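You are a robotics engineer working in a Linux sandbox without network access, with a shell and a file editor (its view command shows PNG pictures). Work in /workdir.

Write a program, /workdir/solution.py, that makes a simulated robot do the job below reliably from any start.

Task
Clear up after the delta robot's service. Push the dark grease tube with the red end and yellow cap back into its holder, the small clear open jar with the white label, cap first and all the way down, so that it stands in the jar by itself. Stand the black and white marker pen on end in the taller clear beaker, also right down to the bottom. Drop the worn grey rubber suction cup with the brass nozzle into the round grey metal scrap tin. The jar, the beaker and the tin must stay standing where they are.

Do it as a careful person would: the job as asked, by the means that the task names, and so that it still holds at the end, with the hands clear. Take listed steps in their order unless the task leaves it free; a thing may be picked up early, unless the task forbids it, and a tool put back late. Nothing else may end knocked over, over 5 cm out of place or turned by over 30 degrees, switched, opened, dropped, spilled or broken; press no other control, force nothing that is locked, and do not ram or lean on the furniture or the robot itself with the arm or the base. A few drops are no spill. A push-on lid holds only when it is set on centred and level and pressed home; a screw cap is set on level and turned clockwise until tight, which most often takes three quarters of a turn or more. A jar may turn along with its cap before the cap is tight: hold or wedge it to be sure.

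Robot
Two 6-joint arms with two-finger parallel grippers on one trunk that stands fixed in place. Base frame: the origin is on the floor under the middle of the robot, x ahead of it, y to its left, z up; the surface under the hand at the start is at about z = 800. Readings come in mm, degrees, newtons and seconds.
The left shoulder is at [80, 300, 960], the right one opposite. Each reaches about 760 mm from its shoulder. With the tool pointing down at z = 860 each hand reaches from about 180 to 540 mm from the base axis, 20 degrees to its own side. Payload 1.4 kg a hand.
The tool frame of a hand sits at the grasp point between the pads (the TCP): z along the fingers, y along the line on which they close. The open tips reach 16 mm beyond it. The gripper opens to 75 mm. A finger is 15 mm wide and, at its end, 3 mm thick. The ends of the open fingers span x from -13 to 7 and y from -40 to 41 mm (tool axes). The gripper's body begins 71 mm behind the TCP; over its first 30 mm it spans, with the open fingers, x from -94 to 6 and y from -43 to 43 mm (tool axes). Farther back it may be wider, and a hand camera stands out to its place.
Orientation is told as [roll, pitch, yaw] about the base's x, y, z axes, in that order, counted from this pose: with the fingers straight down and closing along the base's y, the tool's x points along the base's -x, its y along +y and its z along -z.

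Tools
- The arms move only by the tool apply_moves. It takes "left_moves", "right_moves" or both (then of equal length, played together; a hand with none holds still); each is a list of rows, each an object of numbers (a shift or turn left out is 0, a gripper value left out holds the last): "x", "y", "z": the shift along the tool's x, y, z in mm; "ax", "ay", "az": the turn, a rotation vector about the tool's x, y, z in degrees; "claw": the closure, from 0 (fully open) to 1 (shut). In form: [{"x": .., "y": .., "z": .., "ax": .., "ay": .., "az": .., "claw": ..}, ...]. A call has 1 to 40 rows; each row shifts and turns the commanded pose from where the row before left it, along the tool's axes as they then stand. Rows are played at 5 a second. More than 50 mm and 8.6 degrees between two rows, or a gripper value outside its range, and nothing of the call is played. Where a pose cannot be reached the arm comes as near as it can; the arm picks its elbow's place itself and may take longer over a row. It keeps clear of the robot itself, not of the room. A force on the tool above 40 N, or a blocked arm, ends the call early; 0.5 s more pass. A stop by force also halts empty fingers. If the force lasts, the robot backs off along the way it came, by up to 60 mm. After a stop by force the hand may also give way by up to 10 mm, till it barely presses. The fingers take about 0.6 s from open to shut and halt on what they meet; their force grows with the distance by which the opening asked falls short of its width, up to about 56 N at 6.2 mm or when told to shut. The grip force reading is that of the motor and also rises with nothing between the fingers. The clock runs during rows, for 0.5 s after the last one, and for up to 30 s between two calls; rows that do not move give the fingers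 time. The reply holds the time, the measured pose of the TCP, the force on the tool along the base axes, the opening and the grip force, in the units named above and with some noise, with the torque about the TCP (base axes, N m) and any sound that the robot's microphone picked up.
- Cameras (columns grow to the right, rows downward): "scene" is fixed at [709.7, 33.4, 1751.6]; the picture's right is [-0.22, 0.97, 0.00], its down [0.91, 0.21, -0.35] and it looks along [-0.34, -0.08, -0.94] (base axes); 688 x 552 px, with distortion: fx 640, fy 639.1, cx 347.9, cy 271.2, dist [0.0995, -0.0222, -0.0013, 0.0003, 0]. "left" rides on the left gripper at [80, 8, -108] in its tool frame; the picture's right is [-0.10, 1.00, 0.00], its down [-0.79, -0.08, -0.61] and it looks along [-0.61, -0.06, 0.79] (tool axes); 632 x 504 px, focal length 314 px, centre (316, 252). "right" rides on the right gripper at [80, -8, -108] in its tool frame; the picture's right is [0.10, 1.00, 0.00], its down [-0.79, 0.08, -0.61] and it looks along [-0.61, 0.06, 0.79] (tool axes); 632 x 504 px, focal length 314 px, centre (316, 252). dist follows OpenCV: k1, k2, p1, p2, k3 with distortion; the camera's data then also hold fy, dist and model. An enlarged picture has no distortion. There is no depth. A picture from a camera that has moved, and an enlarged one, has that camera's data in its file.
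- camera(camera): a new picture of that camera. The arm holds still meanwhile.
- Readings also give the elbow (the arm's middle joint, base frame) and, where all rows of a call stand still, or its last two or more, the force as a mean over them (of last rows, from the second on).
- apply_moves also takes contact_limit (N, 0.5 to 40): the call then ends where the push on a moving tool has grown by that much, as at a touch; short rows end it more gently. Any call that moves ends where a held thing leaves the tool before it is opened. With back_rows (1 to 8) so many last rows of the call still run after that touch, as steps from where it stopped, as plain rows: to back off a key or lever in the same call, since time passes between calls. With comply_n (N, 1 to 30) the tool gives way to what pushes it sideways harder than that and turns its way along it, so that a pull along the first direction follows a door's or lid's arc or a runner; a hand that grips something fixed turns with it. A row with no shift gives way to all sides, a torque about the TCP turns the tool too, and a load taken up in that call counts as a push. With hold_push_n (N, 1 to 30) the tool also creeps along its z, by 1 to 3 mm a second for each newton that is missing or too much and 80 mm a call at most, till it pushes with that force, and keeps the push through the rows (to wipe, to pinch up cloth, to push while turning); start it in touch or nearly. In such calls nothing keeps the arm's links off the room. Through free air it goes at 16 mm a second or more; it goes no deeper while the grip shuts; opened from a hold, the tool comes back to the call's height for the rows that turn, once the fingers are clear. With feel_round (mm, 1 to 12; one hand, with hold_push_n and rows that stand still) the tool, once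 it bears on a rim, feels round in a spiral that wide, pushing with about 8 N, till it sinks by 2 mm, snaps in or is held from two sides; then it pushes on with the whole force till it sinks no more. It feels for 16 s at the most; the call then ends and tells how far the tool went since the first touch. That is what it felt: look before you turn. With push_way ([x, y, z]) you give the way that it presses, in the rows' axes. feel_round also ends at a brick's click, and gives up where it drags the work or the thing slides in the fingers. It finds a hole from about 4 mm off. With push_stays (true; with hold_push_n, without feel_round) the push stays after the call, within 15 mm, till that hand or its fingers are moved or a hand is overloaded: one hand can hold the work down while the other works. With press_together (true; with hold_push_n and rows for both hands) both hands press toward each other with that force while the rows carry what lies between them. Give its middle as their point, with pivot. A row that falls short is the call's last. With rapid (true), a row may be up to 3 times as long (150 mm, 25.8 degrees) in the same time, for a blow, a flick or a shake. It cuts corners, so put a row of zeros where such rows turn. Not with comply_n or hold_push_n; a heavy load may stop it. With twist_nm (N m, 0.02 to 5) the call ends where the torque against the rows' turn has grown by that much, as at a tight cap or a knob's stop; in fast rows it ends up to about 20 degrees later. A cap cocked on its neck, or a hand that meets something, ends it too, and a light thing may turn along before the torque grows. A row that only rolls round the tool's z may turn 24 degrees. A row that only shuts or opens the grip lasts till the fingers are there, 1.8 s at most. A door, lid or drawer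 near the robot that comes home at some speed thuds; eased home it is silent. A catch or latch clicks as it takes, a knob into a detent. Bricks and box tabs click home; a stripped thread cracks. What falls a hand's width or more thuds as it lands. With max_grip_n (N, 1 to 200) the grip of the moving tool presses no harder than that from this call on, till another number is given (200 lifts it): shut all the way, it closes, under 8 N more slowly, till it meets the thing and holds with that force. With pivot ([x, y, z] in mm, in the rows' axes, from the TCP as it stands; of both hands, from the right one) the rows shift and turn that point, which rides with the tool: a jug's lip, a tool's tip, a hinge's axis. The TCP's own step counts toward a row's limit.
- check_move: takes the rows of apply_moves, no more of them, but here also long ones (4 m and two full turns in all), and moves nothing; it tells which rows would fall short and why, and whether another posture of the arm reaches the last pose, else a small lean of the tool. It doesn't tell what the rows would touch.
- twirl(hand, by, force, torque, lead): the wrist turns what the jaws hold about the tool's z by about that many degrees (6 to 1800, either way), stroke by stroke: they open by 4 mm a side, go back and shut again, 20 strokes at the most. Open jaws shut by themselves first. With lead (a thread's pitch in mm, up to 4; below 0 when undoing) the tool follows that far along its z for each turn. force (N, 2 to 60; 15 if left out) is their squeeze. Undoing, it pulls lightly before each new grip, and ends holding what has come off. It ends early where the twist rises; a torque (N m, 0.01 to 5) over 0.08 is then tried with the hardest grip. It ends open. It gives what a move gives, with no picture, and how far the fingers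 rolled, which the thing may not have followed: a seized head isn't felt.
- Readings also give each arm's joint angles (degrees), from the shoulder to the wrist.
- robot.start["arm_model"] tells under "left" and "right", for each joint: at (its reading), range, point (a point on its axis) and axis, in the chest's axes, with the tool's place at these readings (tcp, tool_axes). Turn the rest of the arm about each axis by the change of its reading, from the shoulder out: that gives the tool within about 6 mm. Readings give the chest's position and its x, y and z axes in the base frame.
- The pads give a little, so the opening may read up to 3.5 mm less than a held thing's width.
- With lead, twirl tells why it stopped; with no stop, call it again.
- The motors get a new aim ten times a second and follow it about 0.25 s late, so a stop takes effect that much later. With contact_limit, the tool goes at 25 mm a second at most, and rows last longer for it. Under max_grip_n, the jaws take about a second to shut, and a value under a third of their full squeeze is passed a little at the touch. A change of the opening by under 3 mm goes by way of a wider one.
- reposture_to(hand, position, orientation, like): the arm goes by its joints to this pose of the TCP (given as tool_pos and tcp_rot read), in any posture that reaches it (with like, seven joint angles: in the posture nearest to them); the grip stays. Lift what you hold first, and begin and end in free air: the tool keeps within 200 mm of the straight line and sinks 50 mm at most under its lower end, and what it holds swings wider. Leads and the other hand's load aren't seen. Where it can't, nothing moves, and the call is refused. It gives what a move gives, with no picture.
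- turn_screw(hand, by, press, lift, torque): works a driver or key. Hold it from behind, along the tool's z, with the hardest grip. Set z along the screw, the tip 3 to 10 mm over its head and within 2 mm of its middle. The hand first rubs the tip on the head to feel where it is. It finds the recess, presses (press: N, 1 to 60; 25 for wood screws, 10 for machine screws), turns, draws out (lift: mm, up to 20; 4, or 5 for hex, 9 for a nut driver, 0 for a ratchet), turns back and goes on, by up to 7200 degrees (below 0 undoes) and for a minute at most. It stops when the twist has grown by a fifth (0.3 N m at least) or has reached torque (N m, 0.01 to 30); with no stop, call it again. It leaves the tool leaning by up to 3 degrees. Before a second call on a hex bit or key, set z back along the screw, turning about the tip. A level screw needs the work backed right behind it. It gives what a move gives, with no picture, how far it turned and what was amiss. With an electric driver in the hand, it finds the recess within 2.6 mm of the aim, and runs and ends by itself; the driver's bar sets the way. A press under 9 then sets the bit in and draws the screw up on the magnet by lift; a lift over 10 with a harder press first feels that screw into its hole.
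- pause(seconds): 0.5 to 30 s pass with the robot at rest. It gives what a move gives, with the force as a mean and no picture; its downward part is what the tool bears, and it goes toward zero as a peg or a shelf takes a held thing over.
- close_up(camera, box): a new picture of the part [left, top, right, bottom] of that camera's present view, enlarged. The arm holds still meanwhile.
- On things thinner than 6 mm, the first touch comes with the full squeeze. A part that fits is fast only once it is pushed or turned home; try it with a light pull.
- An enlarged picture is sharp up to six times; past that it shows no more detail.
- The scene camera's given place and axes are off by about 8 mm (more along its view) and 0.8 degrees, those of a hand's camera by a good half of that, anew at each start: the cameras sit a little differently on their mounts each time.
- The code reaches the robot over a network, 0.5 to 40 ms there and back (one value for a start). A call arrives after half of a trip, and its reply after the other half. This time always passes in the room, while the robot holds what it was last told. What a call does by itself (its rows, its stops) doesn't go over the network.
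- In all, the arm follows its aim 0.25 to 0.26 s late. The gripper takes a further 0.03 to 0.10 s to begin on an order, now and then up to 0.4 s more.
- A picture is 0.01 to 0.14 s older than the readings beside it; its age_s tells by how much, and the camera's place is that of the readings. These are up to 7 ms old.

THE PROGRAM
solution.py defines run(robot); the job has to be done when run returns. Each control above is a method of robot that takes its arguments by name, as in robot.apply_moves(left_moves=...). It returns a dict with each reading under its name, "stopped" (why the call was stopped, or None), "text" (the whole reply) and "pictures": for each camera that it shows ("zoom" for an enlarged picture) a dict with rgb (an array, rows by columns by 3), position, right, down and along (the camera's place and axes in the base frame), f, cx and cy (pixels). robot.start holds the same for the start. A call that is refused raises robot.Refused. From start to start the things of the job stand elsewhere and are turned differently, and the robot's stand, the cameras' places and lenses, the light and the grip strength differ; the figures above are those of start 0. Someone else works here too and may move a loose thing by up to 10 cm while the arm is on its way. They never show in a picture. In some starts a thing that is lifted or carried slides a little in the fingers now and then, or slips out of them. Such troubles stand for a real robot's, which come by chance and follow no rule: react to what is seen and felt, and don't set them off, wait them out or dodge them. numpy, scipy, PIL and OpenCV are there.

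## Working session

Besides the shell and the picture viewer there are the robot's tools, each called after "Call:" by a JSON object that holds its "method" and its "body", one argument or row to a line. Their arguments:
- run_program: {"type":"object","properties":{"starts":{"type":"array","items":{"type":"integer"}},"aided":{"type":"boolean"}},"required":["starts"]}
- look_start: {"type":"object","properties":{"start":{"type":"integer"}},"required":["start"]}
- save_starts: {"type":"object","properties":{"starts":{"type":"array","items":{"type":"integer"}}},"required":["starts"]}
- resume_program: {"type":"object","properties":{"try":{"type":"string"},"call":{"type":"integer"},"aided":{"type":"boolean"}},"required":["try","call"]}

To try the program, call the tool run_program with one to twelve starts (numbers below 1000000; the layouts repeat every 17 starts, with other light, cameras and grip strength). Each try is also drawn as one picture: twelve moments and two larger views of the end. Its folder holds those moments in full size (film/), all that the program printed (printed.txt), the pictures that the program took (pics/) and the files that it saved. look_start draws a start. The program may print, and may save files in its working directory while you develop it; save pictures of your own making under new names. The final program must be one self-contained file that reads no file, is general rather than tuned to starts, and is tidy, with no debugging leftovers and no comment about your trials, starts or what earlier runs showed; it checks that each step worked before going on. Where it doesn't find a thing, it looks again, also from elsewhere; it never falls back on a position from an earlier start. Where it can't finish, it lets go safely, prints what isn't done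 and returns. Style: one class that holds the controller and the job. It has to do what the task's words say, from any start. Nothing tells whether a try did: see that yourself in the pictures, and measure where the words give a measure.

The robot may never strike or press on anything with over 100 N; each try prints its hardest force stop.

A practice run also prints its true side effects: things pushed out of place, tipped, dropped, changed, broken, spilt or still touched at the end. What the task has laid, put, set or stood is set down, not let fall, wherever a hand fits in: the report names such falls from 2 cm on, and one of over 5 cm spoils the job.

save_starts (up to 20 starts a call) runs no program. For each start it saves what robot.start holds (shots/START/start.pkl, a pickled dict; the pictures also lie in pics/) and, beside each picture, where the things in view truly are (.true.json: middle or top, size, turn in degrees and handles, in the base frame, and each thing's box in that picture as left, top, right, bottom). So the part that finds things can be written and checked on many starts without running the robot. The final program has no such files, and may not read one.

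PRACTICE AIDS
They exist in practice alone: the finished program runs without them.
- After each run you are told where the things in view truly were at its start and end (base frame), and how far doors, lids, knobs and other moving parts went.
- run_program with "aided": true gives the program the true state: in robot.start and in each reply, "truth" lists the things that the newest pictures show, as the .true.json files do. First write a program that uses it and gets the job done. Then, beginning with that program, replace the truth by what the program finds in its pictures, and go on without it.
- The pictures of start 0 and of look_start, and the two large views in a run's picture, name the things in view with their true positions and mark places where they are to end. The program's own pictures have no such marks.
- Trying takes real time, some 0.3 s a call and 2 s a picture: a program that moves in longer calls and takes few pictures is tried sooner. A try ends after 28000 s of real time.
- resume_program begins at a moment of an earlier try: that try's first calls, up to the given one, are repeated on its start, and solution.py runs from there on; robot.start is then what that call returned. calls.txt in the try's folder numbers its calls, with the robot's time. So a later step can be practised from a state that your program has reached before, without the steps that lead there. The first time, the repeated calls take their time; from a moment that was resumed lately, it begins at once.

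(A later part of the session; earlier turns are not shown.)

View /workdir/tmp/m0.png

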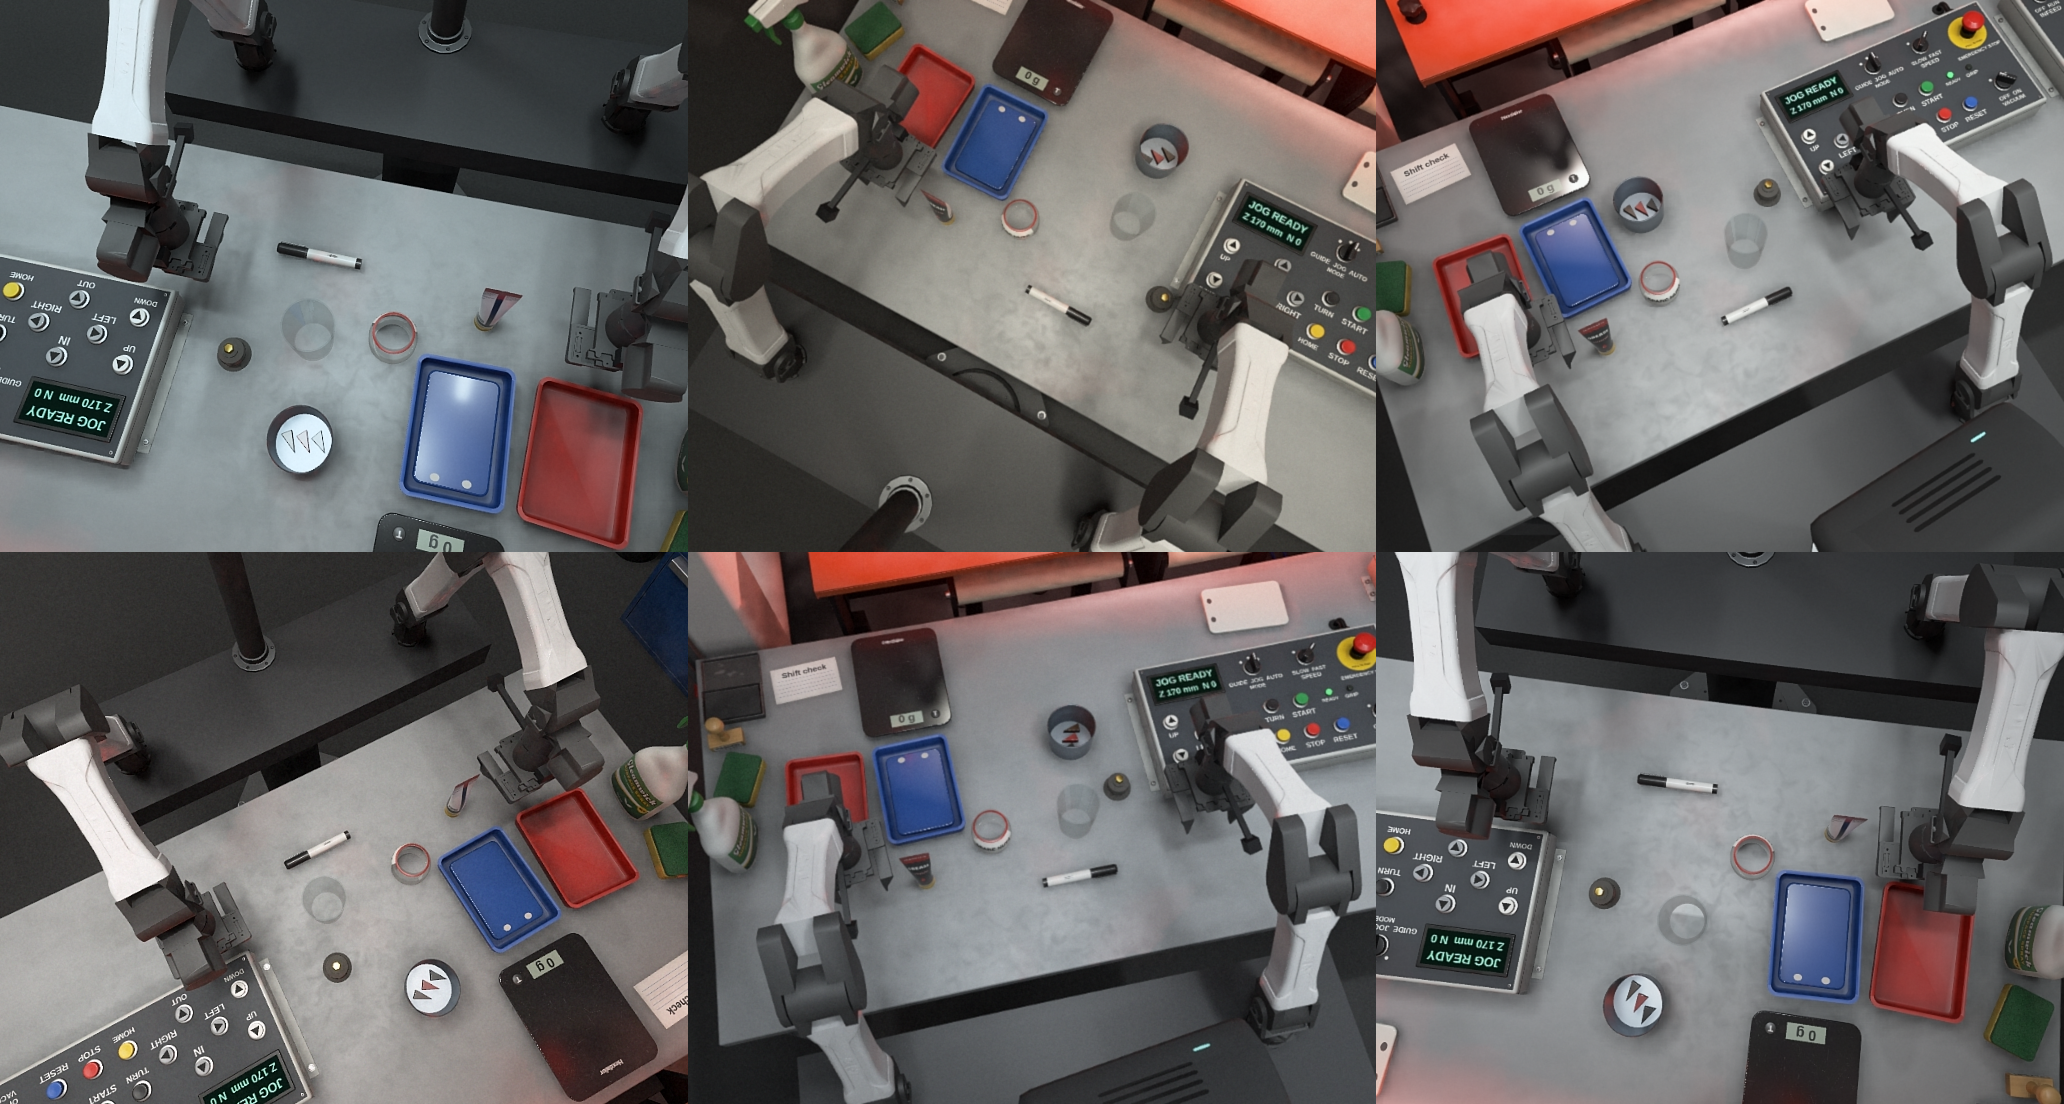

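View /workdir/tmp/m1.png

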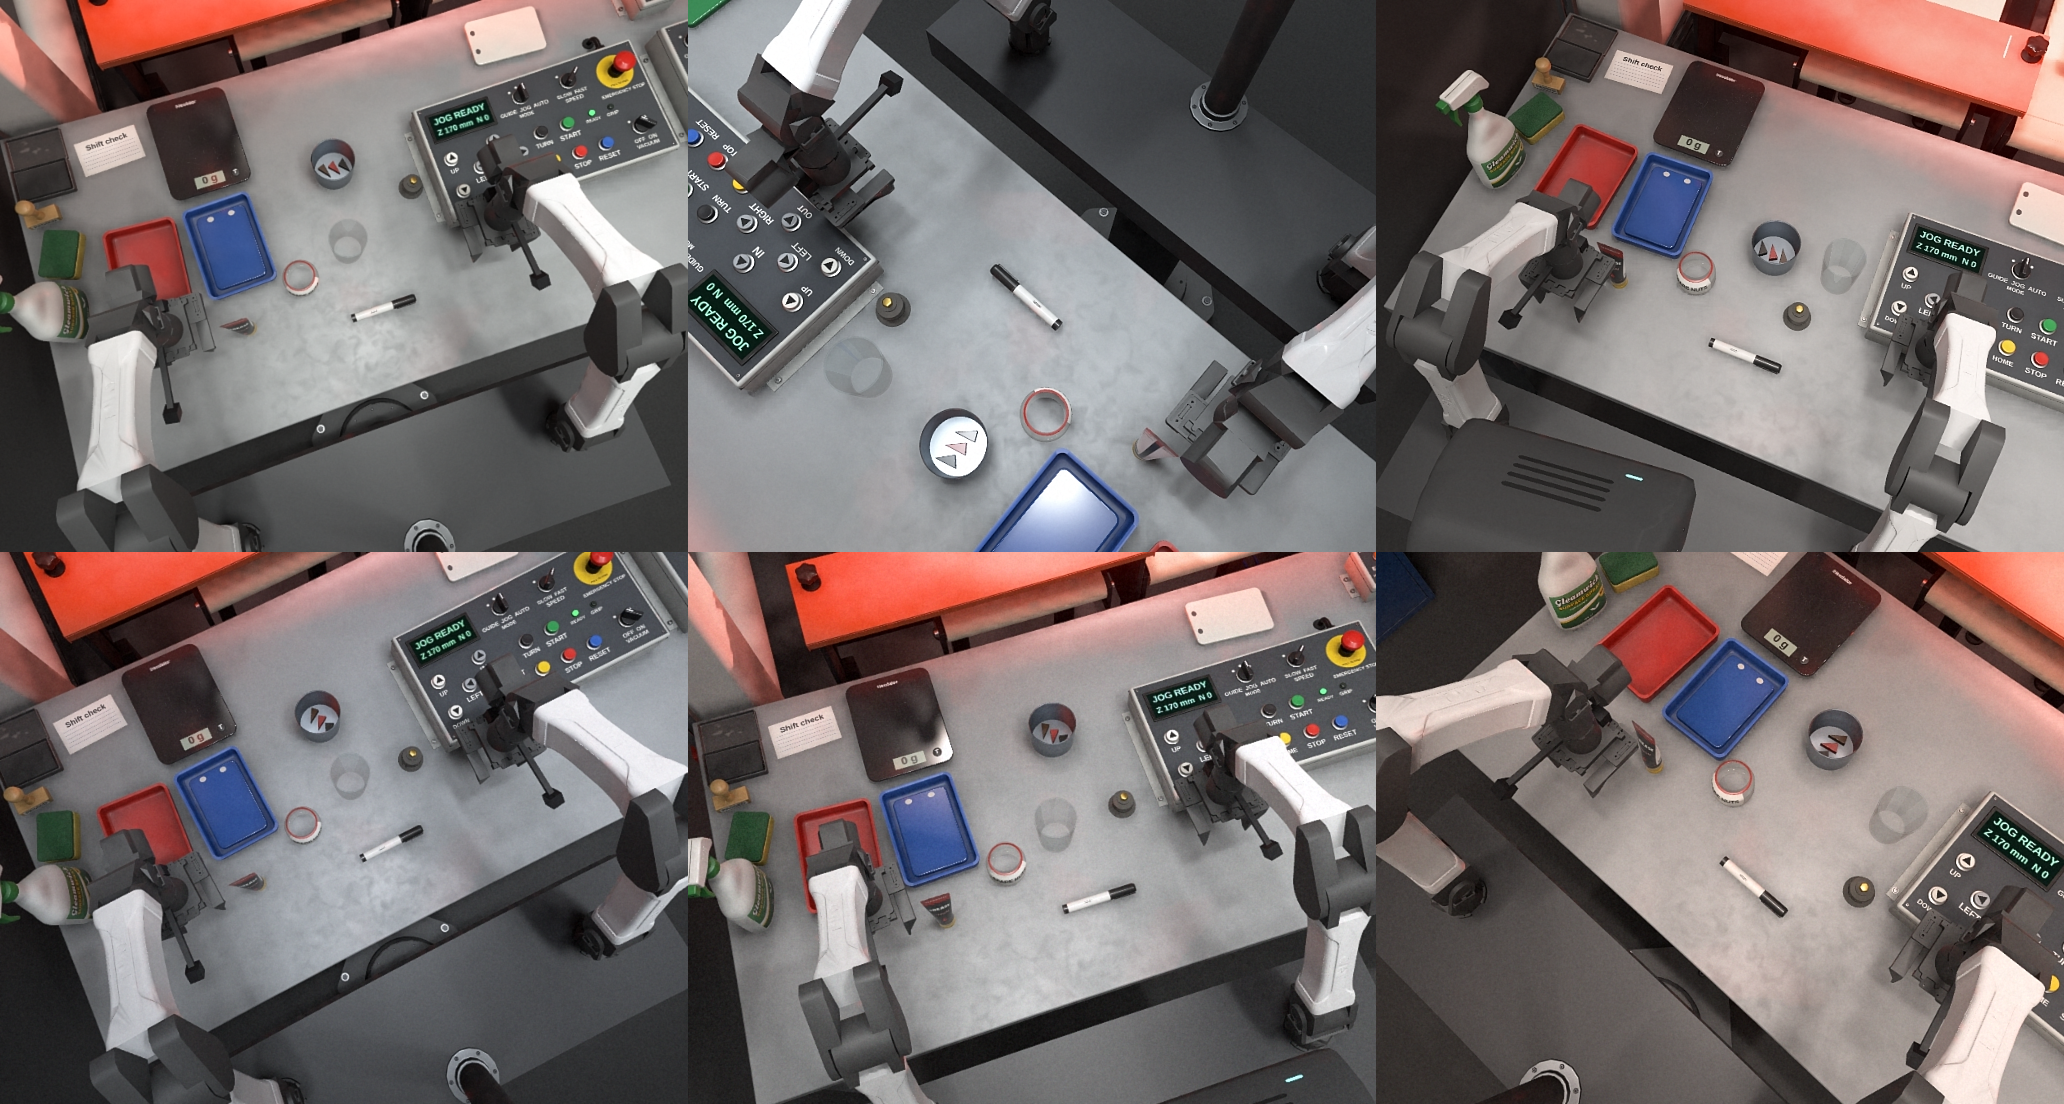

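View /workdir/tmp/m2.png

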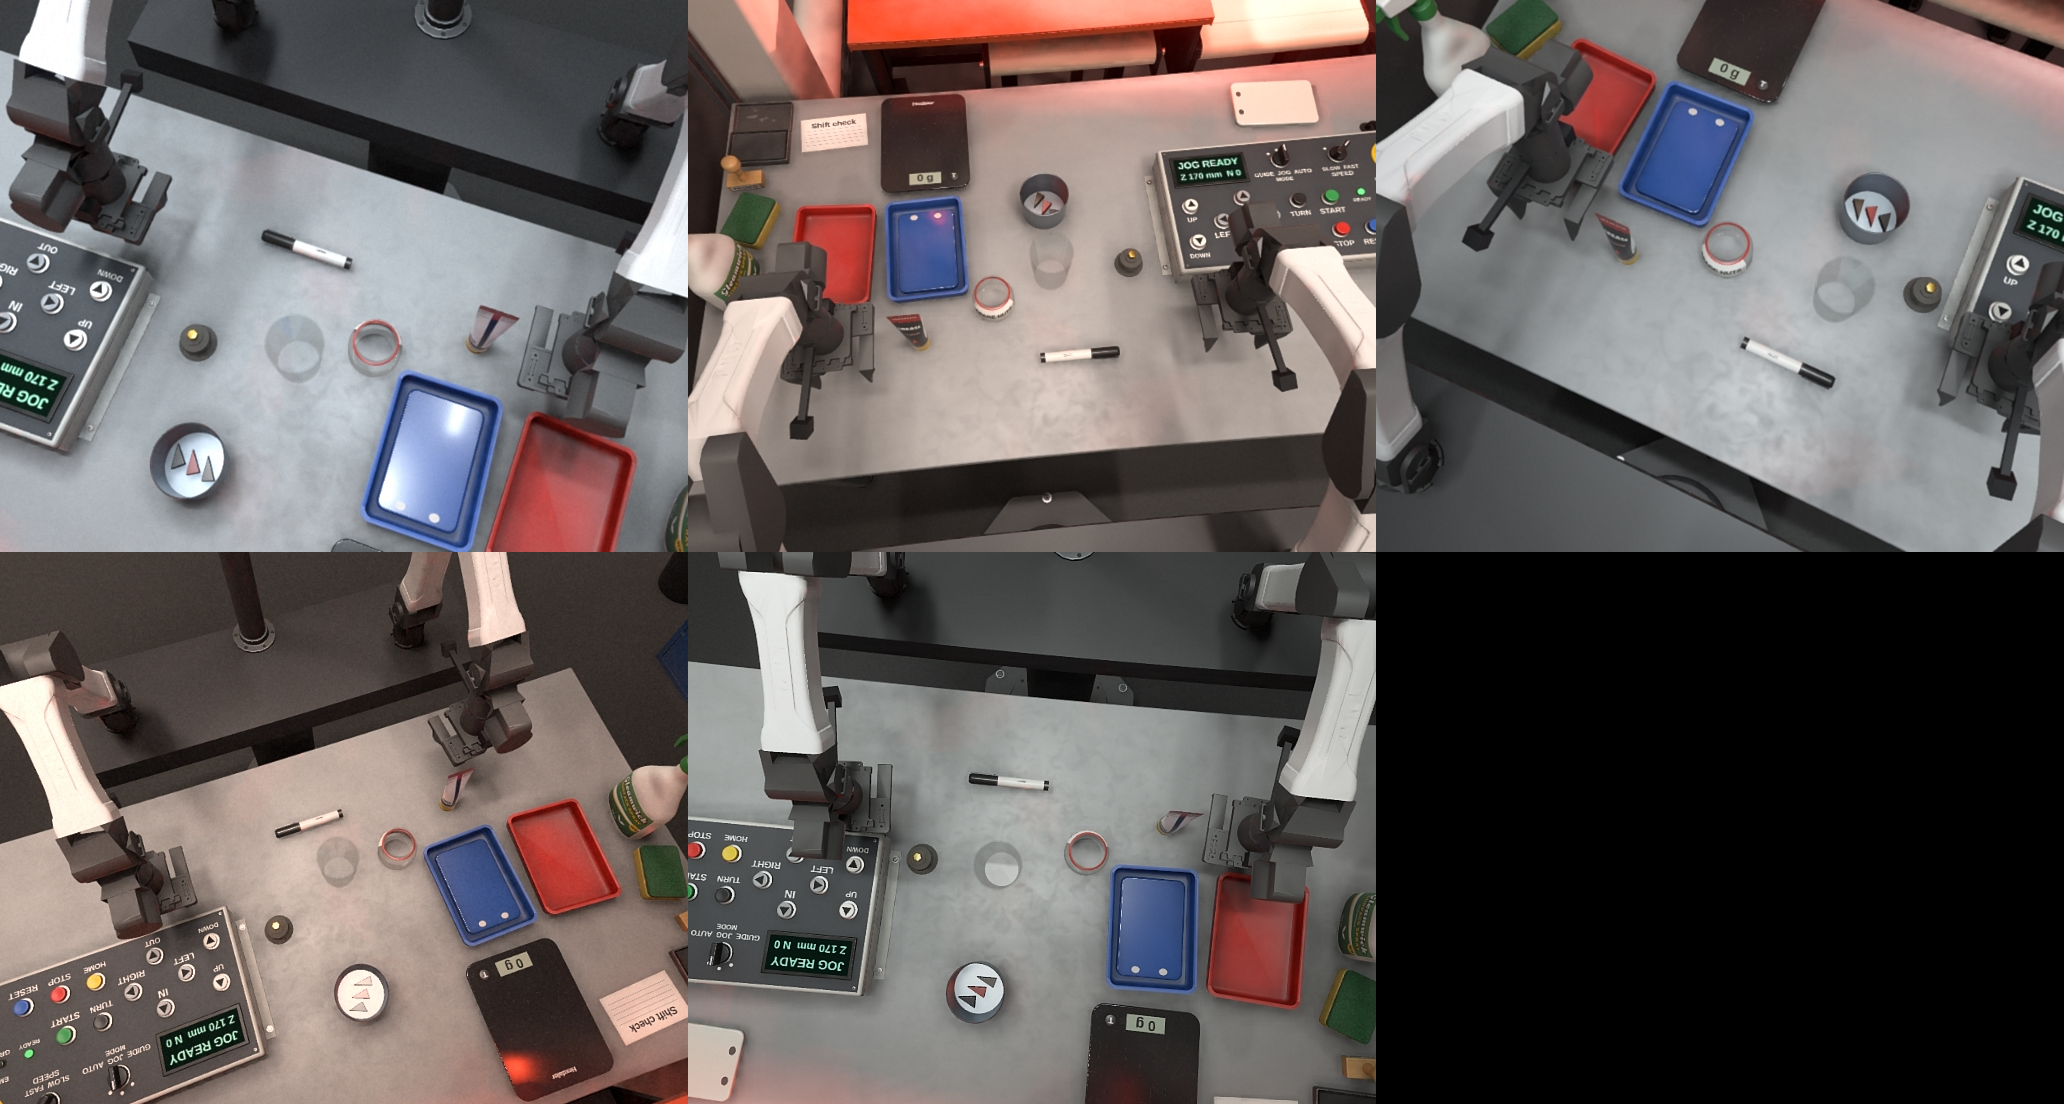

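```bash
cd /workdir; python3 -c "
import json,pickle
names=['grease tube','nut jar','marker pen','water beaker','worn suction cup','scrap tin']
for s in range(17):
    d={}
    for c in ['scene','left','right']:
        for t in json.load(open(f'shots/{s}/pics/000_{c}.true.json'))['things']: d.setdefault(t['name'],t)
    st=pickle.load(open(f'shots/{s}/start.pkl','rb'))
    print(s, st['left_tool_pos'], st['right_tool_pos'], st['pictures']['scene']['position'], st['chest position'])
    for n in names:
        t=d.get(n)
        print('    ',n, t and (t['centre'],t['size'],t['yaw'],t['tilt']))
    print('    others',[(n,t['centre'][:2]) for n,t in d.items() if n not in names and 'key' not in n])
"
```

```text
0 [398.3, 301.4, 884.9] [396.9, -299.4, 884.1] [ 709.7   33.4 1751.6] [-0.0, -0.0, 960.1]
     grease tube ([420.0, 150.0, 875.0], [48.0, 31.0, 150.0], -90.0, 0)
     nut jar ([480.0, 20.0, 834.0], [72.0, 72.0, 68.0], -90.0, 0)
     marker pen ([370.0, -120.0, 809.0], [135.0, 20.0, 18.0], -90.0, 0)
     water beaker ([506.0, -97.0, 850.0], [76.0, 74.0, 100.0], 136.0, 0)
     worn suction cup ([551.0, -209.0, 823.0], [52.0, 52.0, 46.0], 54.0, 0)
     scrap tin ([653.0, -75.0, 830.0], [90.0, 88.0, 60.0], -160.0, 0)
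    others [('red reject tray', [590.0, 300.0]), ('spray bottle', [550.0, 460.0]), ('sample tile', [590.0, 135.0]), ('blue tile tray', [590.0, 135.0])]
1 [397.6, 297.4, 884.7] [397.5, -299.3, 884.4] [ 278.7  -61.2 1815.8] [0.0, -0.2, 959.8]
     grease tube ([420.0, 200.0, 875.0], [48.0, 31.0, 150.0], -90.0, 0)
     nut jar ([480.0, 70.0, 834.0], [72.0, 72.0, 68.0], -90.0, 0)
     marker pen ([370.0, -70.0, 809.0], [135.0, 20.0, 18.0], -90.0, 0)
     water beaker ([569.0, -111.0, 850.0], [76.0, 74.0, 100.0], -166.0, 0)
     worn suction cup ([473.0, -233.0, 823.0], [52.0, 52.0, 46.0], 51.0, 0)
     scrap tin ([719.0, -103.0, 830.0], [90.0, 88.0, 60.0], -131.0, 0)
    others [('red reject tray', [590.0, 350.0]), ('sample tile', [590.0, 185.0]), ('blue tile tray', [590.0, 185.0]), ('spray bottle', [550.0, 510.0])]
2 [398.9, 301.7, 885.7] [396.6, -300.5, 884.8] [  50.8  154.5 2066.4] [0.2, 0.2, 960.1]
     grease tube ([420.0, 200.0, 875.0], [48.0, 31.0, 150.0], -90.0, 0)
     nut jar ([480.0, 70.0, 834.0], [72.0, 72.0, 68.0], -90.0, 0)
     marker pen ([370.0, -70.0, 809.0], [135.0, 20.0, 18.0], -90.0, 0)
     water beaker ([473.0, -95.0, 850.0], [76.0, 74.0, 100.0], 72.0, 0)
     worn suction cup ([562.0, -187.0, 823.0], [52.0, 52.0, 46.0], 107.0, 0)
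     scrap tin ([630.0, 42.0, 830.0], [90.0, 88.0, 60.0], 1.0, 0)
    others [('red reject tray', [590.0, 350.0]), ('sample tile', [590.0, 185.0]), ('blue tile tray', [590.0, 185.0]), ('spray bottle', [550.0, 510.0])]
3 [397.5, 300.6, 885.7] [396.6, -297.7, 884.1] [ 641.  -128.8 1780.6] [0.2, -0.1, 960.1]
     grease tube ([420.0, 200.0, 875.0], [48.0, 31.0, 150.0], -90.0, 0)
     nut jar ([480.0, 70.0, 834.0], [72.0, 72.0, 68.0], -90.0, 0)
     marker pen ([370.0, -70.0, 809.0], [135.0, 20.0, 18.0], -90.0, 0)
     water beaker ([476.0, -103.0, 850.0], [76.0, 74.0, 100.0], 61.0, 0)
     worn suction cup ([579.0, -135.0, 823.0], [52.0, 52.0, 46.0], -68.0, 0)
     scrap tin ([683.0, -10.0, 830.0], [90.0, 88.0, 60.0], -148.0, 0)
    others [('red reject tray', [590.0, 350.0]), ('sample tile', [590.0, 185.0]), ('blue tile tray', [590.0, 185.0])]
4 [396.6, 300.0, 885.4] [397.5, -299.2, 884.6] [  28.6   81.2 2081.6] [-0.0, -0.2, 960.1]
     grease tube ([420.0, 200.0, 875.0], [48.0, 31.0, 150.0], -90.0, 0)
     nut jar ([480.0, 70.0, 834.0], [72.0, 72.0, 68.0], -90.0, 0)
     marker pen ([370.0, -70.0, 809.0], [135.0, 20.0, 18.0], -90.0, 0)
     water beaker ([473.0, -85.0, 850.0], [76.0, 74.0, 100.0], -157.0, 0)
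     worn suction cup ([526.0, -177.0, 823.0], [52.0, 52.0, 46.0], 81.0, 0)
     scrap tin ([641.0, -113.0, 830.0], [90.0, 88.0, 60.0], -102.0, 0)
    others [('red reject tray', [590.0, 350.0]), ('sample tile', [590.0, 185.0]), ('blue tile tray', [590.0, 185.0]), ('spray bottle', [550.0, 510.0]), ('spray bottle trigger', [514.0, 516.0])]
5 [399.4, 300.4, 885.4] [397.0, -300.0, 884.5] [ 601.4   48.3 1826.1] [0.2, -0.0, 960.1]
     grease tube ([420.0, 200.0, 875.0], [48.0, 31.0, 150.0], -90.0, 0)
     nut jar ([480.0, 70.0, 834.0], [72.0, 72.0, 68.0], -90.0, 0)
     marker pen ([370.0, -70.0, 809.0], [135.0, 20.0, 18.0], -90.0, 0)
     water beaker ([595.0, -22.0, 850.0], [76.0, 74.0, 100.0], -52.0, 0)
     worn suction cup ([568.0, -163.0, 823.0], [52.0, 52.0, 46.0], -99.0, 0)
     scrap tin ([728.0, -80.0, 830.0], [90.0, 88.0, 60.0], 142.0, 0)
    others [('red reject tray', [590.0, 350.0]), ('sample tile', [590.0, 185.0]), ('blue tile tray', [590.0, 185.0])]
6 [397.3, 300.8, 886.1] [399.3, -297.3, 884.6] [ 290.5   43.8 1794.7] [-0.0, 0.0, 960.0]
     grease tube ([420.0, 200.0, 875.0], [48.0, 31.0, 150.0], -90.0, 0)
     nut jar ([480.0, 70.0, 834.0], [72.0, 72.0, 68.0], -90.0, 0)
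     marker pen ([370.0, -70.0, 809.0], [135.0, 20.0, 18.0], -90.0, 0)
     water beaker ([511.0, -40.0, 850.0], [76.0, 74.0, 100.0], 8.0, 0)
     worn suction cup ([597.0, -211.0, 823.0], [52.0, 52.0, 46.0], -100.0, 0)
     scrap tin ([685.0, -67.0, 830.0], [90.0, 88.0, 60.0], 9.0, 0)
    others [('red reject tray', [590.0, 350.0]), ('sample tile', [590.0, 185.0]), ('blue tile tray', [590.0, 185.0]), ('spray bottle', [550.0, 510.0])]
7 [305.6, 300.2, 883.9] [399.2, -301.7, 884.7] [ 559.6  168.4 1775.9] [0.0, -0.1, 960.0]
     grease tube ([420.0, 250.0, 875.0], [48.0, 31.0, 150.0], -90.0, 0)
     nut jar ([480.0, 120.0, 834.0], [72.0, 72.0, 68.0], -90.0, 0)
     marker pen ([370.0, -20.0, 809.0], [135.0, 20.0, 18.0], -90.0, 0)
     water beaker ([609.0, -103.0, 850.0], [76.0, 74.0, 100.0], 22.0, 0)
     worn suction cup ([519.0, -153.0, 823.0], [52.0, 52.0, 46.0], 87.0, 0)
     scrap tin ([592.0, 58.0, 830.0], [90.0, 88.0, 60.0], 105.0, 0)
    others []
8 [309.0, 299.6, 885.0] [396.3, -297.5, 884.2] [  -6.6 -111.3 2067.2] [-0.0, -0.1, 960.1]
     grease tube ([420.0, 250.0, 875.0], [48.0, 31.0, 150.0], -90.0, 0)
     nut jar ([480.0, 120.0, 834.0], [72.0, 72.0, 68.0], -90.0, 0)
     marker pen ([370.0, -20.0, 809.0], [135.0, 20.0, 18.0], -90.0, 0)
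     water beaker ([577.0, -124.0, 850.0], [76.0, 74.0, 100.0], -123.0, 0)
     worn suction cup ([478.0, -81.0, 823.0], [52.0, 52.0, 46.0], 115.0, 0)
     scrap tin ([579.0, 2.0, 830.0], [90.0, 88.0, 60.0], -174.0, 0)
    others [('sample tile', [590.0, 235.0])]
9 [398.1, 301.3, 884.6] [394.3, -302.3, 884.6] [ 286.4   49.2 1790.1] [-0.1, 0.1, 960.1]
     grease tube ([420.0, 200.0, 875.0], [48.0, 31.0, 150.0], -90.0, 0)
     nut jar ([480.0, 70.0, 834.0], [72.0, 72.0, 68.0], -90.0, 0)
     marker pen ([370.0, -70.0, 809.0], [135.0, 20.0, 18.0], -90.0, 0)
     water beaker ([515.0, -52.0, 850.0], [76.0, 74.0, 100.0], -81.0, 0)
     worn suction cup ([508.0, -186.0, 823.0], [52.0, 52.0, 46.0], -127.0, 0)
     scrap tin ([663.0, -55.0, 830.0], [90.0, 88.0, 60.0], -60.0, 0)
    others [('red reject tray', [590.0, 350.0]), ('sample tile', [590.0, 185.0]), ('blue tile tray', [590.0, 185.0]), ('spray bottle', [550.0, 510.0])]
10 [397.8, 300.5, 885.8] [398.1, -302.5, 884.5] [  44.1  123.2 2094.4] [0.1, 0.1, 960.0]
     grease tube ([420.0, 200.0, 875.0], [48.0, 31.0, 150.0], -90.0, 0)
     nut jar ([480.0, 70.0, 834.0], [72.0, 72.0, 68.0], -90.0, 0)
     marker pen ([370.0, -70.0, 809.0], [135.0, 20.0, 18.0], -90.0, 0)
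     water beaker ([509.0, -33.0, 850.0], [76.0, 74.0, 100.0], -69.0, 0)
     worn suction cup ([531.0, -172.0, 823.0], [52.0, 52.0, 46.0], 27.0, 0)
     scrap tin ([708.0, -92.0, 830.0], [90.0, 88.0, 60.0], -41.0, 0)
    others [('red reject tray', [590.0, 350.0]), ('sample tile', [590.0, 185.0]), ('blue tile tray', [590.0, 185.0]), ('spray bottle', [550.0, 510.0])]
11 [306.1, 300.1, 885.8] [397.9, -303.0, 884.7] [ 232.7 -103.1 1785.6] [0.0, -0.1, 960.0]
     grease tube ([420.0, 250.0, 875.0], [48.0, 31.0, 150.0], -90.0, 0)
     nut jar ([480.0, 120.0, 834.0], [72.0, 72.0, 68.0], -90.0, 0)
     marker pen ([370.0, -20.0, 809.0], [135.0, 20.0, 18.0], -90.0, 0)
     water beaker ([598.0, -120.0, 850.0], [76.0, 74.0, 100.0], -50.0, 0)
     worn suction cup ([480.0, -153.0, 823.0], [52.0, 52.0, 46.0], 41.0, 0)
     scrap tin ([647.0, 42.0, 830.0], [90.0, 88.0, 60.0], -83.0, 0)
    others [('sample tile', [590.0, 235.0]), ('blue tile tray', [590.0, 235.0])]
12 [398.8, 301.4, 884.3] [396.5, -303.5, 884.3] [ 711.5  107.6 1771.6] [0.2, 0.1, 960.2]
     grease tube ([420.0, 200.0, 875.0], [48.0, 31.0, 150.0], -90.0, 0)
     nut jar ([480.0, 70.0, 834.0], [72.0, 72.0, 68.0], -90.0, 0)
     marker pen ([370.0, -70.0, 809.0], [135.0, 20.0, 18.0], -90.0, 0)
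     water beaker ([527.0, -23.0, 850.0], [76.0, 74.0, 100.0], 8.0, 0)
     worn suction cup ([549.0, -162.0, 823.0], [52.0, 52.0, 46.0], -152.0, 0)
     scrap tin ([697.0, -98.0, 830.0], [90.0, 88.0, 60.0], 7.0, 0)
    others [('red reject tray', [590.0, 350.0]), ('sample tile', [590.0, 185.0]), ('blue tile tray', [590.0, 185.0])]
13 [397.3, 302.4, 885.3] [398.6, -302.6, 884.4] [ 194.    19.9 1745.7] [-0.0, -0.0, 960.0]
     grease tube ([470.0, 200.0, 875.0], [48.0, 31.0, 150.0], -90.0, 0)
     nut jar ([530.0, 70.0, 834.0], [72.0, 72.0, 68.0], -90.0, 0)
     marker pen ([420.0, -70.0, 809.0], [135.0, 20.0, 18.0], -90.0, 0)
     water beaker ([576.0, -35.0, 850.0], [76.0, 74.0, 100.0], -43.0, 0)
     worn suction cup ([584.0, -180.0, 823.0], [52.0, 52.0, 46.0], 51.0, 0)
     scrap tin ([711.0, -36.0, 830.0], [90.0, 88.0, 60.0], -46.0, 0)
    others [('red reject tray', [640.0, 350.0]), ('sample tile', [640.0, 185.0]), ('blue tile tray', [640.0, 185.0]), ('spray bottle', [600.0, 510.0])]
14 [398.1, 297.4, 884.4] [398.5, -299.7, 884.5] [ 217.2  -63.4 1766.5] [-0.1, -0.0, 960.0]
     grease tube ([420.0, 200.0, 875.0], [48.0, 31.0, 150.0], -90.0, 0)
     nut jar ([480.0, 70.0, 834.0], [72.0, 72.0, 68.0], -90.0, 0)
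     marker pen ([370.0, -70.0, 809.0], [135.0, 20.0, 18.0], -90.0, 0)
     water beaker ([479.0, -96.0, 850.0], [76.0, 74.0, 100.0], 101.0, 0)
     worn suction cup ([539.0, -204.0, 823.0], [52.0, 52.0, 46.0], 130.0, 0)
     scrap tin ([616.0, -93.0, 830.0], [90.0, 88.0, 60.0], 4.0, 0)
    others [('red reject tray', [590.0, 350.0]), ('sample tile', [590.0, 185.0]), ('blue tile tray', [590.0, 185.0]), ('spray bottle', [550.0, 510.0]), ('spray bottle trigger', [514.0, 516.0]), ('tile chip', [614.0, -114.0])]
15 [306.2, 298.1, 886.0] [397.5, -299.9, 885.7] [ 740.5  -74.7 1785.3] [0.1, -0.0, 960.0]
     grease tube ([420.0, 250.0, 875.0], [48.0, 31.0, 150.0], -90.0, 0)
     nut jar ([480.0, 120.0, 834.0], [72.0, 72.0, 68.0], -90.0, 0)
     marker pen ([370.0, -20.0, 809.0], [135.0, 20.0, 18.0], -90.0, 0)
     water beaker ([480.0, 4.0, 850.0], [76.0, 74.0, 100.0], 67.0, 0)
     worn suction cup ([546.0, -134.0, 823.0], [52.0, 52.0, 46.0], -4.0, 0)
     scrap tin ([699.0, -31.0, 830.0], [90.0, 88.0, 60.0], 68.0, 0)
    others []
16 [398.2, 299.4, 886.3] [399.3, -299.1, 884.5] [ 587.1    8.6 1822.4] [-0.1, 0.2, 959.9]
     grease tube ([420.0, 200.0, 875.0], [48.0, 31.0, 150.0], -90.0, 0)
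     nut jar ([480.0, 70.0, 834.0], [72.0, 72.0, 68.0], -90.0, 0)
     marker pen ([370.0, -70.0, 809.0], [135.0, 20.0, 18.0], -90.0, 0)
     water beaker ([519.0, -67.0, 850.0], [76.0, 74.0, 100.0], 26.0, 0)
     worn suction cup ([515.0, -201.0, 823.0], [52.0, 52.0, 46.0], 109.0, 0)
     scrap tin ([713.0, -83.0, 830.0], [90.0, 88.0, 60.0], 61.0, 0)
    others [('red reject tray', [590.0, 350.0]), ('sample tile', [590.0, 185.0]), ('blue tile tray', [590.0, 185.0])]
```

```bash
cd /workdir; cat > kin.py <<'E'
import numpy as np
from scipy.spatial.transform import Rotation as Rot
R0=np.diag([-1.,1,-1])
def rpy2R(r): return Rot.from_euler('xyz',r,degrees=True).as_matrix()@R0
def R2rpy(R): return Rot.from_matrix(R@R0).as_euler('xyz',degrees=True)
class Arm:
    def __init__(s,m,chest=(0,0,960)):
        idx=[0,1,3,4,5,6]
        s.at=np.array(m['at'])[idx]; s.ax=np.array(m['axis'])[idx]; s.ax/=np.linalg.norm(s.ax,axis=1)[:,None]
        s.pt=np.array(m['point'])[idx]+chest; s.rng=np.array(m['range'])[idx]
        s.tcp=np.array(m['tcp'])+chest; s.R=Rot.from_matrix(np.array(m['tool_axes']).T).as_matrix()
    def fk(s,q,full=False):
        R=np.eye(3); t=np.zeros(3); P=[];A=[]
        for i in range(6):
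            P.append(R@s.pt[i]+t); A.append(R@s.ax[i])
            Ri=Rot.from_rotvec(s.ax[i]*np.radians(q[i]-s.at[i])).as_matrix()
            t=t+R@(s.pt[i]-Ri@s.pt[i]); R=R@Ri
        if full: return R@s.tcp+t,R@s.R,np.array(P),np.array(A)
        return R@s.tcp+t,R@s.R
    def ik(s,p,R,q=None,n=60):
        q=np.array(s.at if q is None else q,float)
        for _ in range(n):
            p0,R0_,P,A=s.fk(q,True)
            e=np.r_[p-p0,200*Rot.from_matrix(R@R0_.T).as_rotvec()]
            if np.linalg.norm(e)<0.05: break
            J=np.r_[np.cross(A,p0-P).T,200*A.T]
            d=np.degrees(np.linalg.solve(J.T@J+25*np.eye(6),J.T@e))
            d*=min(1,20/np.abs(d).max())
            q=np.clip(q+d,s.rng[:,0],s.rng[:,1])
        return q,np.linalg.norm(e)
def pose(head,pitch,spin=0):
    "heading about base z, lean of the fingers forward, spin about the tool z"
    return Rot.from_euler('z',head,degrees=True).as_matrix()@Rot.from_euler('y',-pitch,degrees=True).as_matrix()@Rot.from_euler('z',spin,degrees=True).as_matrix()@R0
E
python3 -c "
from kin import *
import pickle
np.set_printoptions(precision=1,suppress=True,linewidth=150)
d=pickle.load(open('shots/0/start.pkl','rb'))
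a=Arm(d['arm_model']['right'])
print(pose(0,30))
for z in [815,860,930,1000,1080]:
  for pitch in [-15,0,15,30,45,60,75,90]:
    ok=[]
    for r in range(150,800,10):
        q,e=a.ik(np.array([60+r,-300,z]),pose(0,pitch))
        if e<1: ok.append(r)
    print(z,pitch,ok and (ok[0],ok[-1]))
"

```

```text
[[-0.9  0.   0.5]
 [ 0.   1.   0. ]
 [-0.5  0.  -0.9]]
815 -15 (150, 410)
815 0 (150, 480)
815 15 (150, 540)
815 30 (150, 610)
815 45 (230, 670)
815 60 (290, 720)
815 75 (410, 750)
815 90 (560, 760)
860 -15 (150, 390)
860 0 (150, 470)
860 15 (150, 530)
860 30 (150, 600)
860 45 (150, 660)
860 60 (270, 720)
860 75 (330, 750)
860 90 (520, 770)
930 -15 (150, 330)
930 0 (150, 430)
930 15 (150, 510)
930 30 (150, 570)
930 45 (150, 640)
930 60 (170, 700)
930 75 (290, 750)
930 90 (390, 770)
1000 -15 []
1000 0 (150, 350)
1000 15 (150, 460)
1000 30 (150, 540)
1000 45 (150, 610)
1000 60 (150, 680)
1000 75 (190, 730)
1000 90 (240, 770)
1080 -15 []
1080 0 []
1080 15 (180, 350)
1080 30 (150, 480)
1080 45 (150, 560)
1080 60 (150, 640)
1080 75 (150, 700)
1080 90 (200, 750)
```

```bash
cd /workdir; cat > base.py <<'E'
import numpy as np, pickle
from scipy.spatial.transform import Rotation as Rot
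R0=np.diag([-1.,1,-1])
def rpy2R(r): return Rot.from_euler('xyz',r,degrees=True).as_matrix()@R0
def R2rpy(R): return Rot.from_matrix(R@R0).as_euler('xyz',degrees=True)
def pose(head,pitch,spin=0):
    return Rot.from_euler('z',head,degrees=True).as_matrix()@Rot.from_euler('y',-pitch,degrees=True).as_matrix()@Rot.from_euler('z',spin,degrees=True).as_matrix()@R0
np.set_printoptions(precision=1,suppress=True,linewidth=150)
class X:
    def __init__(s,robot):
        s.r=robot; s.last=robot.start; s.log=[('start',None,robot.start)]
        s.cmd={h:s.meas(h) for h in ('left','right')}
    def meas(s,h): return np.array(s.last[h+'_tool_pos']),rpy2R(s.last[h+'_tcp_rot'])
    def call(s,name,**k):
        o=getattr(s.r,name)(**k); s.log.append((name,k,o))
        if 'left_tool_pos' in o: s.last=o
        print('##',len(s.log)-1,name,{a:b for a,b in k.items() if 'moves' not in a},o.get('stopped'),list(o.get('pictures',{})),'t',o.get('time'))
        return o
    def go(s,h,p,R,step=30,astep=6,claw=None,still=0,**k):
        p0,R0_=s.cmd[h]; p=np.array(p,float)
        w=Rot.from_matrix(R0_.T@R).as_rotvec()
        n=int(max(1,np.ceil(np.linalg.norm(p-p0)/step),np.ceil(np.degrees(np.linalg.norm(w))/astep)))
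        rows=[];Rc=R0_
        for i in range(n):
            d=Rc.T@(p-p0)/n; a=np.degrees(w)/n
            row=dict(x=d[0],y=d[1],z=d[2],ax=a[0],ay=a[1],az=a[2])
            if claw is not None: row['claw']=claw
            rows.append({a:float(b) for a,b in row.items()}); Rc=Rc@Rot.from_rotvec(w/n).as_matrix()
        rows+=[{}]*still
        o=s.call('apply_moves',**{h+'_moves':rows},**k)
        s.cmd[h]=(p,R)
        pm,Rm=s.meas(h)
        print('  ',h,'want',p,'err',pm-p,'rot err',np.degrees(Rot.from_matrix(Rm@R.T).as_rotvec()),'F',o[h+'_force'],'gap',o[h+'_finger_gap'],o[h+'_finger_force'],'q',o[h+'_joint angles'])
        return o
    def save(s): pickle.dump(s.log,open('log.pkl','wb'))
def proj(c,P):
    d=np.array(P,float)-c['position']; x=d@c['right']/(d@c['along']); y=d@c['down']/(d@c['along'])
    if 'dist' in c:
        k=c['dist']; r=x*x+y*y; g=1+k[0]*r+k[1]*r*r
        x,y=x*g+2*k[2]*x*y+k[3]*(r+2*x*x),y*g+k[2]*(r+2*y*y)+2*k[3]*x*y
    return np.array([c['f']*x+c['cx'],c.get('fy',c['f'])*y+c['cy']])
E
cat > e1.py <<'E'
def run(robot):
    x=X(robot)
    T={t['name']:np.array(t['centre']) for t in robot.start['truth']} if isinstance(robot.start['truth'],list) else robot.start['truth']
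    print(T)
    sc=robot.start['pictures']['scene']
    for n in ['grease tube','nut jar','marker pen','water beaker','worn suction cup','scrap tin']:
        u=proj(sc,T[n]); o=x.call('close_up',camera='scene',box=[int(u[0]-57),int(u[1]-46),int(u[0]+57),int(u[1]+46)])
    print(o['text']); print({k:v for k,v in o['pictures']['zoom'].items() if k!='rgb'},o['pictures']['zoom']['rgb'].shape)
    o=x.go('left',[300,300,960],pose(0,0)); print(o['text'])
    x.go('left',[320,220,1000],pose(-20,20)); x.call('camera',camera='left')
    x.go('left',[370,170,1000],pose(-20,30)); x.call('camera',camera='left')
    x.go('left',[420,80,1000],pose(-30,30)); x.call('camera',camera='left')
    x.go('left',[450,30,930],pose(-33,30)); x.call('camera',camera='left')
    x.go('left',[380,100,1020],pose(-30,30))
    x.go('left',[250,300,1000],pose(0,10))
    x.go('right',[350,-250,980],pose(10,10)); x.call('camera',camera='right')
    x.go('right',[370,-120,950],pose(30,10)); x.call('camera',camera='right')
    x.go('right',[480,-210,960],pose(12,30)); x.call('camera',camera='right')
    x.go('right',[510,-215,880],pose(12,30)); x.call('camera',camera='right')
    x.go('right',[480,-210,1000],pose(12,30))
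    x.go('right',[500,-110,1000],pose(22,30)); x.call('camera',camera='right')
    x.go('right',[620,-90,1020],pose(20,55)); x.call('camera',camera='right')
    o=x.go('right',[400,-120,1100],pose(20,80,90)); o=x.call('camera',camera='scene')
    u=proj(sc,[340,-140,1100]);x.call('close_up',camera='scene',box=[int(u[0]-150),int(u[1]-120),int(u[0]+150),int(u[1]+120)])
    x.save()
E
cat base.py e1.py > solution.py
```

```text
(no output)
```

Call:
{"method": "run_program", "body": {
  "starts": [0],
  "aided": true
}}

```text
start 0: the program ran to its end; ended at 25 s after 33 calls; force stops 0; side effects: none; picture: runs/002_start0/film.png
truly, at the start (base frame, mm): grease tube middle [420.0, 150.0, 875.0], turned -90.0 degrees; nut jar middle [480.0, 20.0, 834.0], turned -90.0 degrees; worn suction cup middle [551.0, -209.0, 823.0], turned 54.0 degrees; scrap tin middle [653.0, -75.0, 830.0], turned -160.0 degrees; marker pen middle [370.0, -120.0, 809.0], turned -90.0 degrees; water beaker middle [506.0, -97.0, 850.0], turned 136.0 degrees; down key middle [538.0, -342.0, 867.0], slid to -0.0 (shut 0.0, open 4.0); out key middle [530.0, -435.0, 867.0], slid to -0.0 (shut 0.0, open 4.0); jog-left key middle [574.0, -392.0, 867.0], slid to -0.0 (shut 0.0, open 4.0); red reject tray middle [590.0, 300.0, 815.0], turned -93.0 degrees; up key middle [608.0, -342.0, 867.0], slid to -0.0 (shut 0.0, open 4.0); spray bottle middle [550.0, 460.0, 935.0], turned -10.0 degrees; jog-right key middle [574.0, -478.0, 867.0], slid to -0.0 (shut 0.0, open 4.0); in key middle [616.0, -435.0, 867.0], slid to -0.0 (shut 0.0, open 4.0); sample tile middle [590.0, 135.0, 809.0], turned -89.0 degrees; blue tile tray middle [590.0, 135.0, 815.0], turned -88.0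 degrees
truly, at the end (base frame, mm): grease tube middle [420.0, 150.0, 875.0], turned -90.0 degrees; nut jar middle [480.0, 20.0, 834.0], turned -90.0 degrees; worn suction cup middle [551.0, -209.0, 823.0], turned 54.0 degrees; scrap tin middle [653.0, -75.0, 830.0], turned -160.0 degrees; marker pen middle [370.0, -120.0, 809.0], turned -90.0 degrees; water beaker middle [506.0, -97.0, 850.0], turned 136.0 degrees; spray bottle trigger middle [514.0, 466.0, 1025.0], turned to -0.0 degrees (shut 0.0, open 20.0); down key middle [538.0, -342.0, 867.0], slid to -0.0 (shut 0.0, open 4.0); spray bottle middle [550.0, 460.0, 935.0], turned -10.0 degrees; up key middle [608.0, -342.0, 867.0], slid to -0.0 (shut 0.0, open 4.0); red reject tray middle [590.0, 300.0, 815.0], turned -93.0 degrees; tile chip middle [654.0, -75.0, 809.0], turned -160.0 degrees; tile chip middle [658.0, -96.0, 809.0], turned -160.0 degrees; tile chip middle [649.0, -55.0, 809.0], turned -160.0 degrees; jog-left key middle [574.0, -392.0, 867.0], slid to -0.0 (shut 0.0, open 4.0); out key middle [530.0, -435.0, 867.0], slid to -0.0 (shut 0.0, open 4.0)
truly, parts that move: down key slides from 0 (shut) to 4 (open) mm: -0 at the start, -0 to -0 on the way, -0 at the end; out key slides from 0 (shut) to 4 (open) mm: -0 at the start, -0 to -0 on the way, -0 at the end; jog-left key slides from 0 (shut) to 4 (open) mm: -0 at the start, -0 to -0 on the way, -0 at the end; up key slides from 0 (shut) to 4 (open) mm: -0 at the start, -0 to -0 on the way, -0 at the end; jog-right key slides from 0 (shut) to 4 (open) mm: -0 at the start, -0 to -0 on the way, -0 at the end; in key slides from 0 (shut) to 4 (open) mm: -0 at the start, -0 to -0 on the way, -0 at the end; home key slides from 0 (shut)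 to 4 (open) mm: -0 at the start, -0 to -0 on the way, -0 at the end; turn key slides from 0 (shut) to 4 (open) mm: -0 at the start, -0 to -0 on the way, -0 at the end
2, 3.6, -0.6] gap 75.1 0.0 q [34.7, 27.4, 0.0, 83.9, 39.4, 91.2, 1.6]
## 15 camera {'camera': 'left'} None ['left'] t None
## 16 apply_moves {} None [] t 8.6
   left want [ 380.  100. 1020.] err [ 3.8 -2.6  0.1] rot err [-0.1 -0.1 -0.1] F [1.4, -1.6, 0.0] gap 75.1 0.0 q [32.3, 6.3, 0.0, 91.1, 52.6, 91.2, 1.9]
## 17 apply_moves {} None [] t 10.8
   left want [ 250.  300. 1000.] err [ 1.7 -0.5 -0.2] rot err [ 0.2 -0.5  0. ] F [2.6, -0.6, 1.2] gap 75.1 0.0 q [0.3, -17.3, 0.0, 113.8, 73.1, 90.3, 0.4]
## 18 apply_moves {} None [] t 12.1
   right want [ 350. -250.  980.] err [ 0.3 -2.9 -3.3] rot err [ 0.   0.3 -0.1] F [0.4, -0.5, -1.5] gap 75.1 0.0 q [9.2, 5.4, 0.0, 98.8, 66.1, 89.8, -0.7]
## 19 camera {'camera': 'right'} None ['right'] t None
## 20 apply_moves {} None [] t 13.6
   right want [ 370. -120.  950.] err [ 0.8 -2.4 -2.7] rot err [ 0.1  0.2 -0.6] F [-5.1, -3.3, -1.7] gap 75.1 0.1 q [29.6, 19.6, 0.0, 88.1, 62.5, 89.8, 0.2]
## 21 camera {'camera': 'right'} None ['right'] t None
## 22 apply_moves {} None [] t 15.2
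   right want [ 480. -210.  960.] err [-0.4 -0.3 -2.6] rot err [-0.6  0.5  0.2] F [0.9, 1.3, 0.9] gap 75.1 0.0 q [12.2, 17.3, 0.0, 91.9, 41.4, 90.4, -0.2]
## 23 camera {'camera': 'right'} None ['right'] t None
## 24 apply_moves {} None [] t 16.3
   right want [ 510. -215.  880.] err [1.  2.3 6.7] rot err [-0.3 -0.5 -0. ] F [1.1, 1.9, 3.0] gap 75.1 0.0 q [11.0, 26.2, 0.0, 96.1, 27.3, 89.7, -1.1]
## 25 camera {'camera': 'right'} None ['right'] t None
## 26 apply_moves {} None [] t 17.9
   right want [ 480. -210. 1000.] err [ 1.6 -0.7 -7.1] rot err [-0.1  0.7  0.1] F [4.5, 0.2, 0.1] gap 75.1 0.0 q [11.9, 17.6, 0.0, 83.4, 49.7, 89.9, -0.2]
## 27 apply_moves {} None [] t 19.2
   right want [ 500. -110. 1000.] err [ 0.7 -2.4  1.8] rot err [ 0.1 -0.3  0.2] F [-0.3, -1.0, -0.2] gap 75.1 0.1 q [23.2, 28.6, 0.0, 66.1, 55.0, 90.5, 0.9]
## 28 camera {'camera': 'right'} None ['right'] t None
## 29 apply_moves {} None [] t 20.8
   right want [ 620.  -90. 1020.] err [-4.3  0.8  0. ] rot err [-0.1  0.5  0.1] F [-1.6, 0.1, -0.8] gap 75.1 0.0 q [20.9, 35.4, 0.0, 63.7, 26.4, 90.7, 0.6]
## 30 camera {'camera': 'right'} None ['right'] t None
## 31 apply_moves {} None [] t 24.5
   right want [ 400. -120. 1100.] err [2.2 0.4 1. ] rot err [0.1 0.  0. ] F [3.1, 2.7, 2.1] gap 75.1 0.1 q [43.7, -21.7, 0.0, 139.4, -16.8, 113.3, -85.5]
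## 32 camera {'camera': 'scene'} None ['scene'] t None
## 33 close_up {'camera': 'scene', 'box': [123, 27, 423, 267]} None ['zoom'] t None
```

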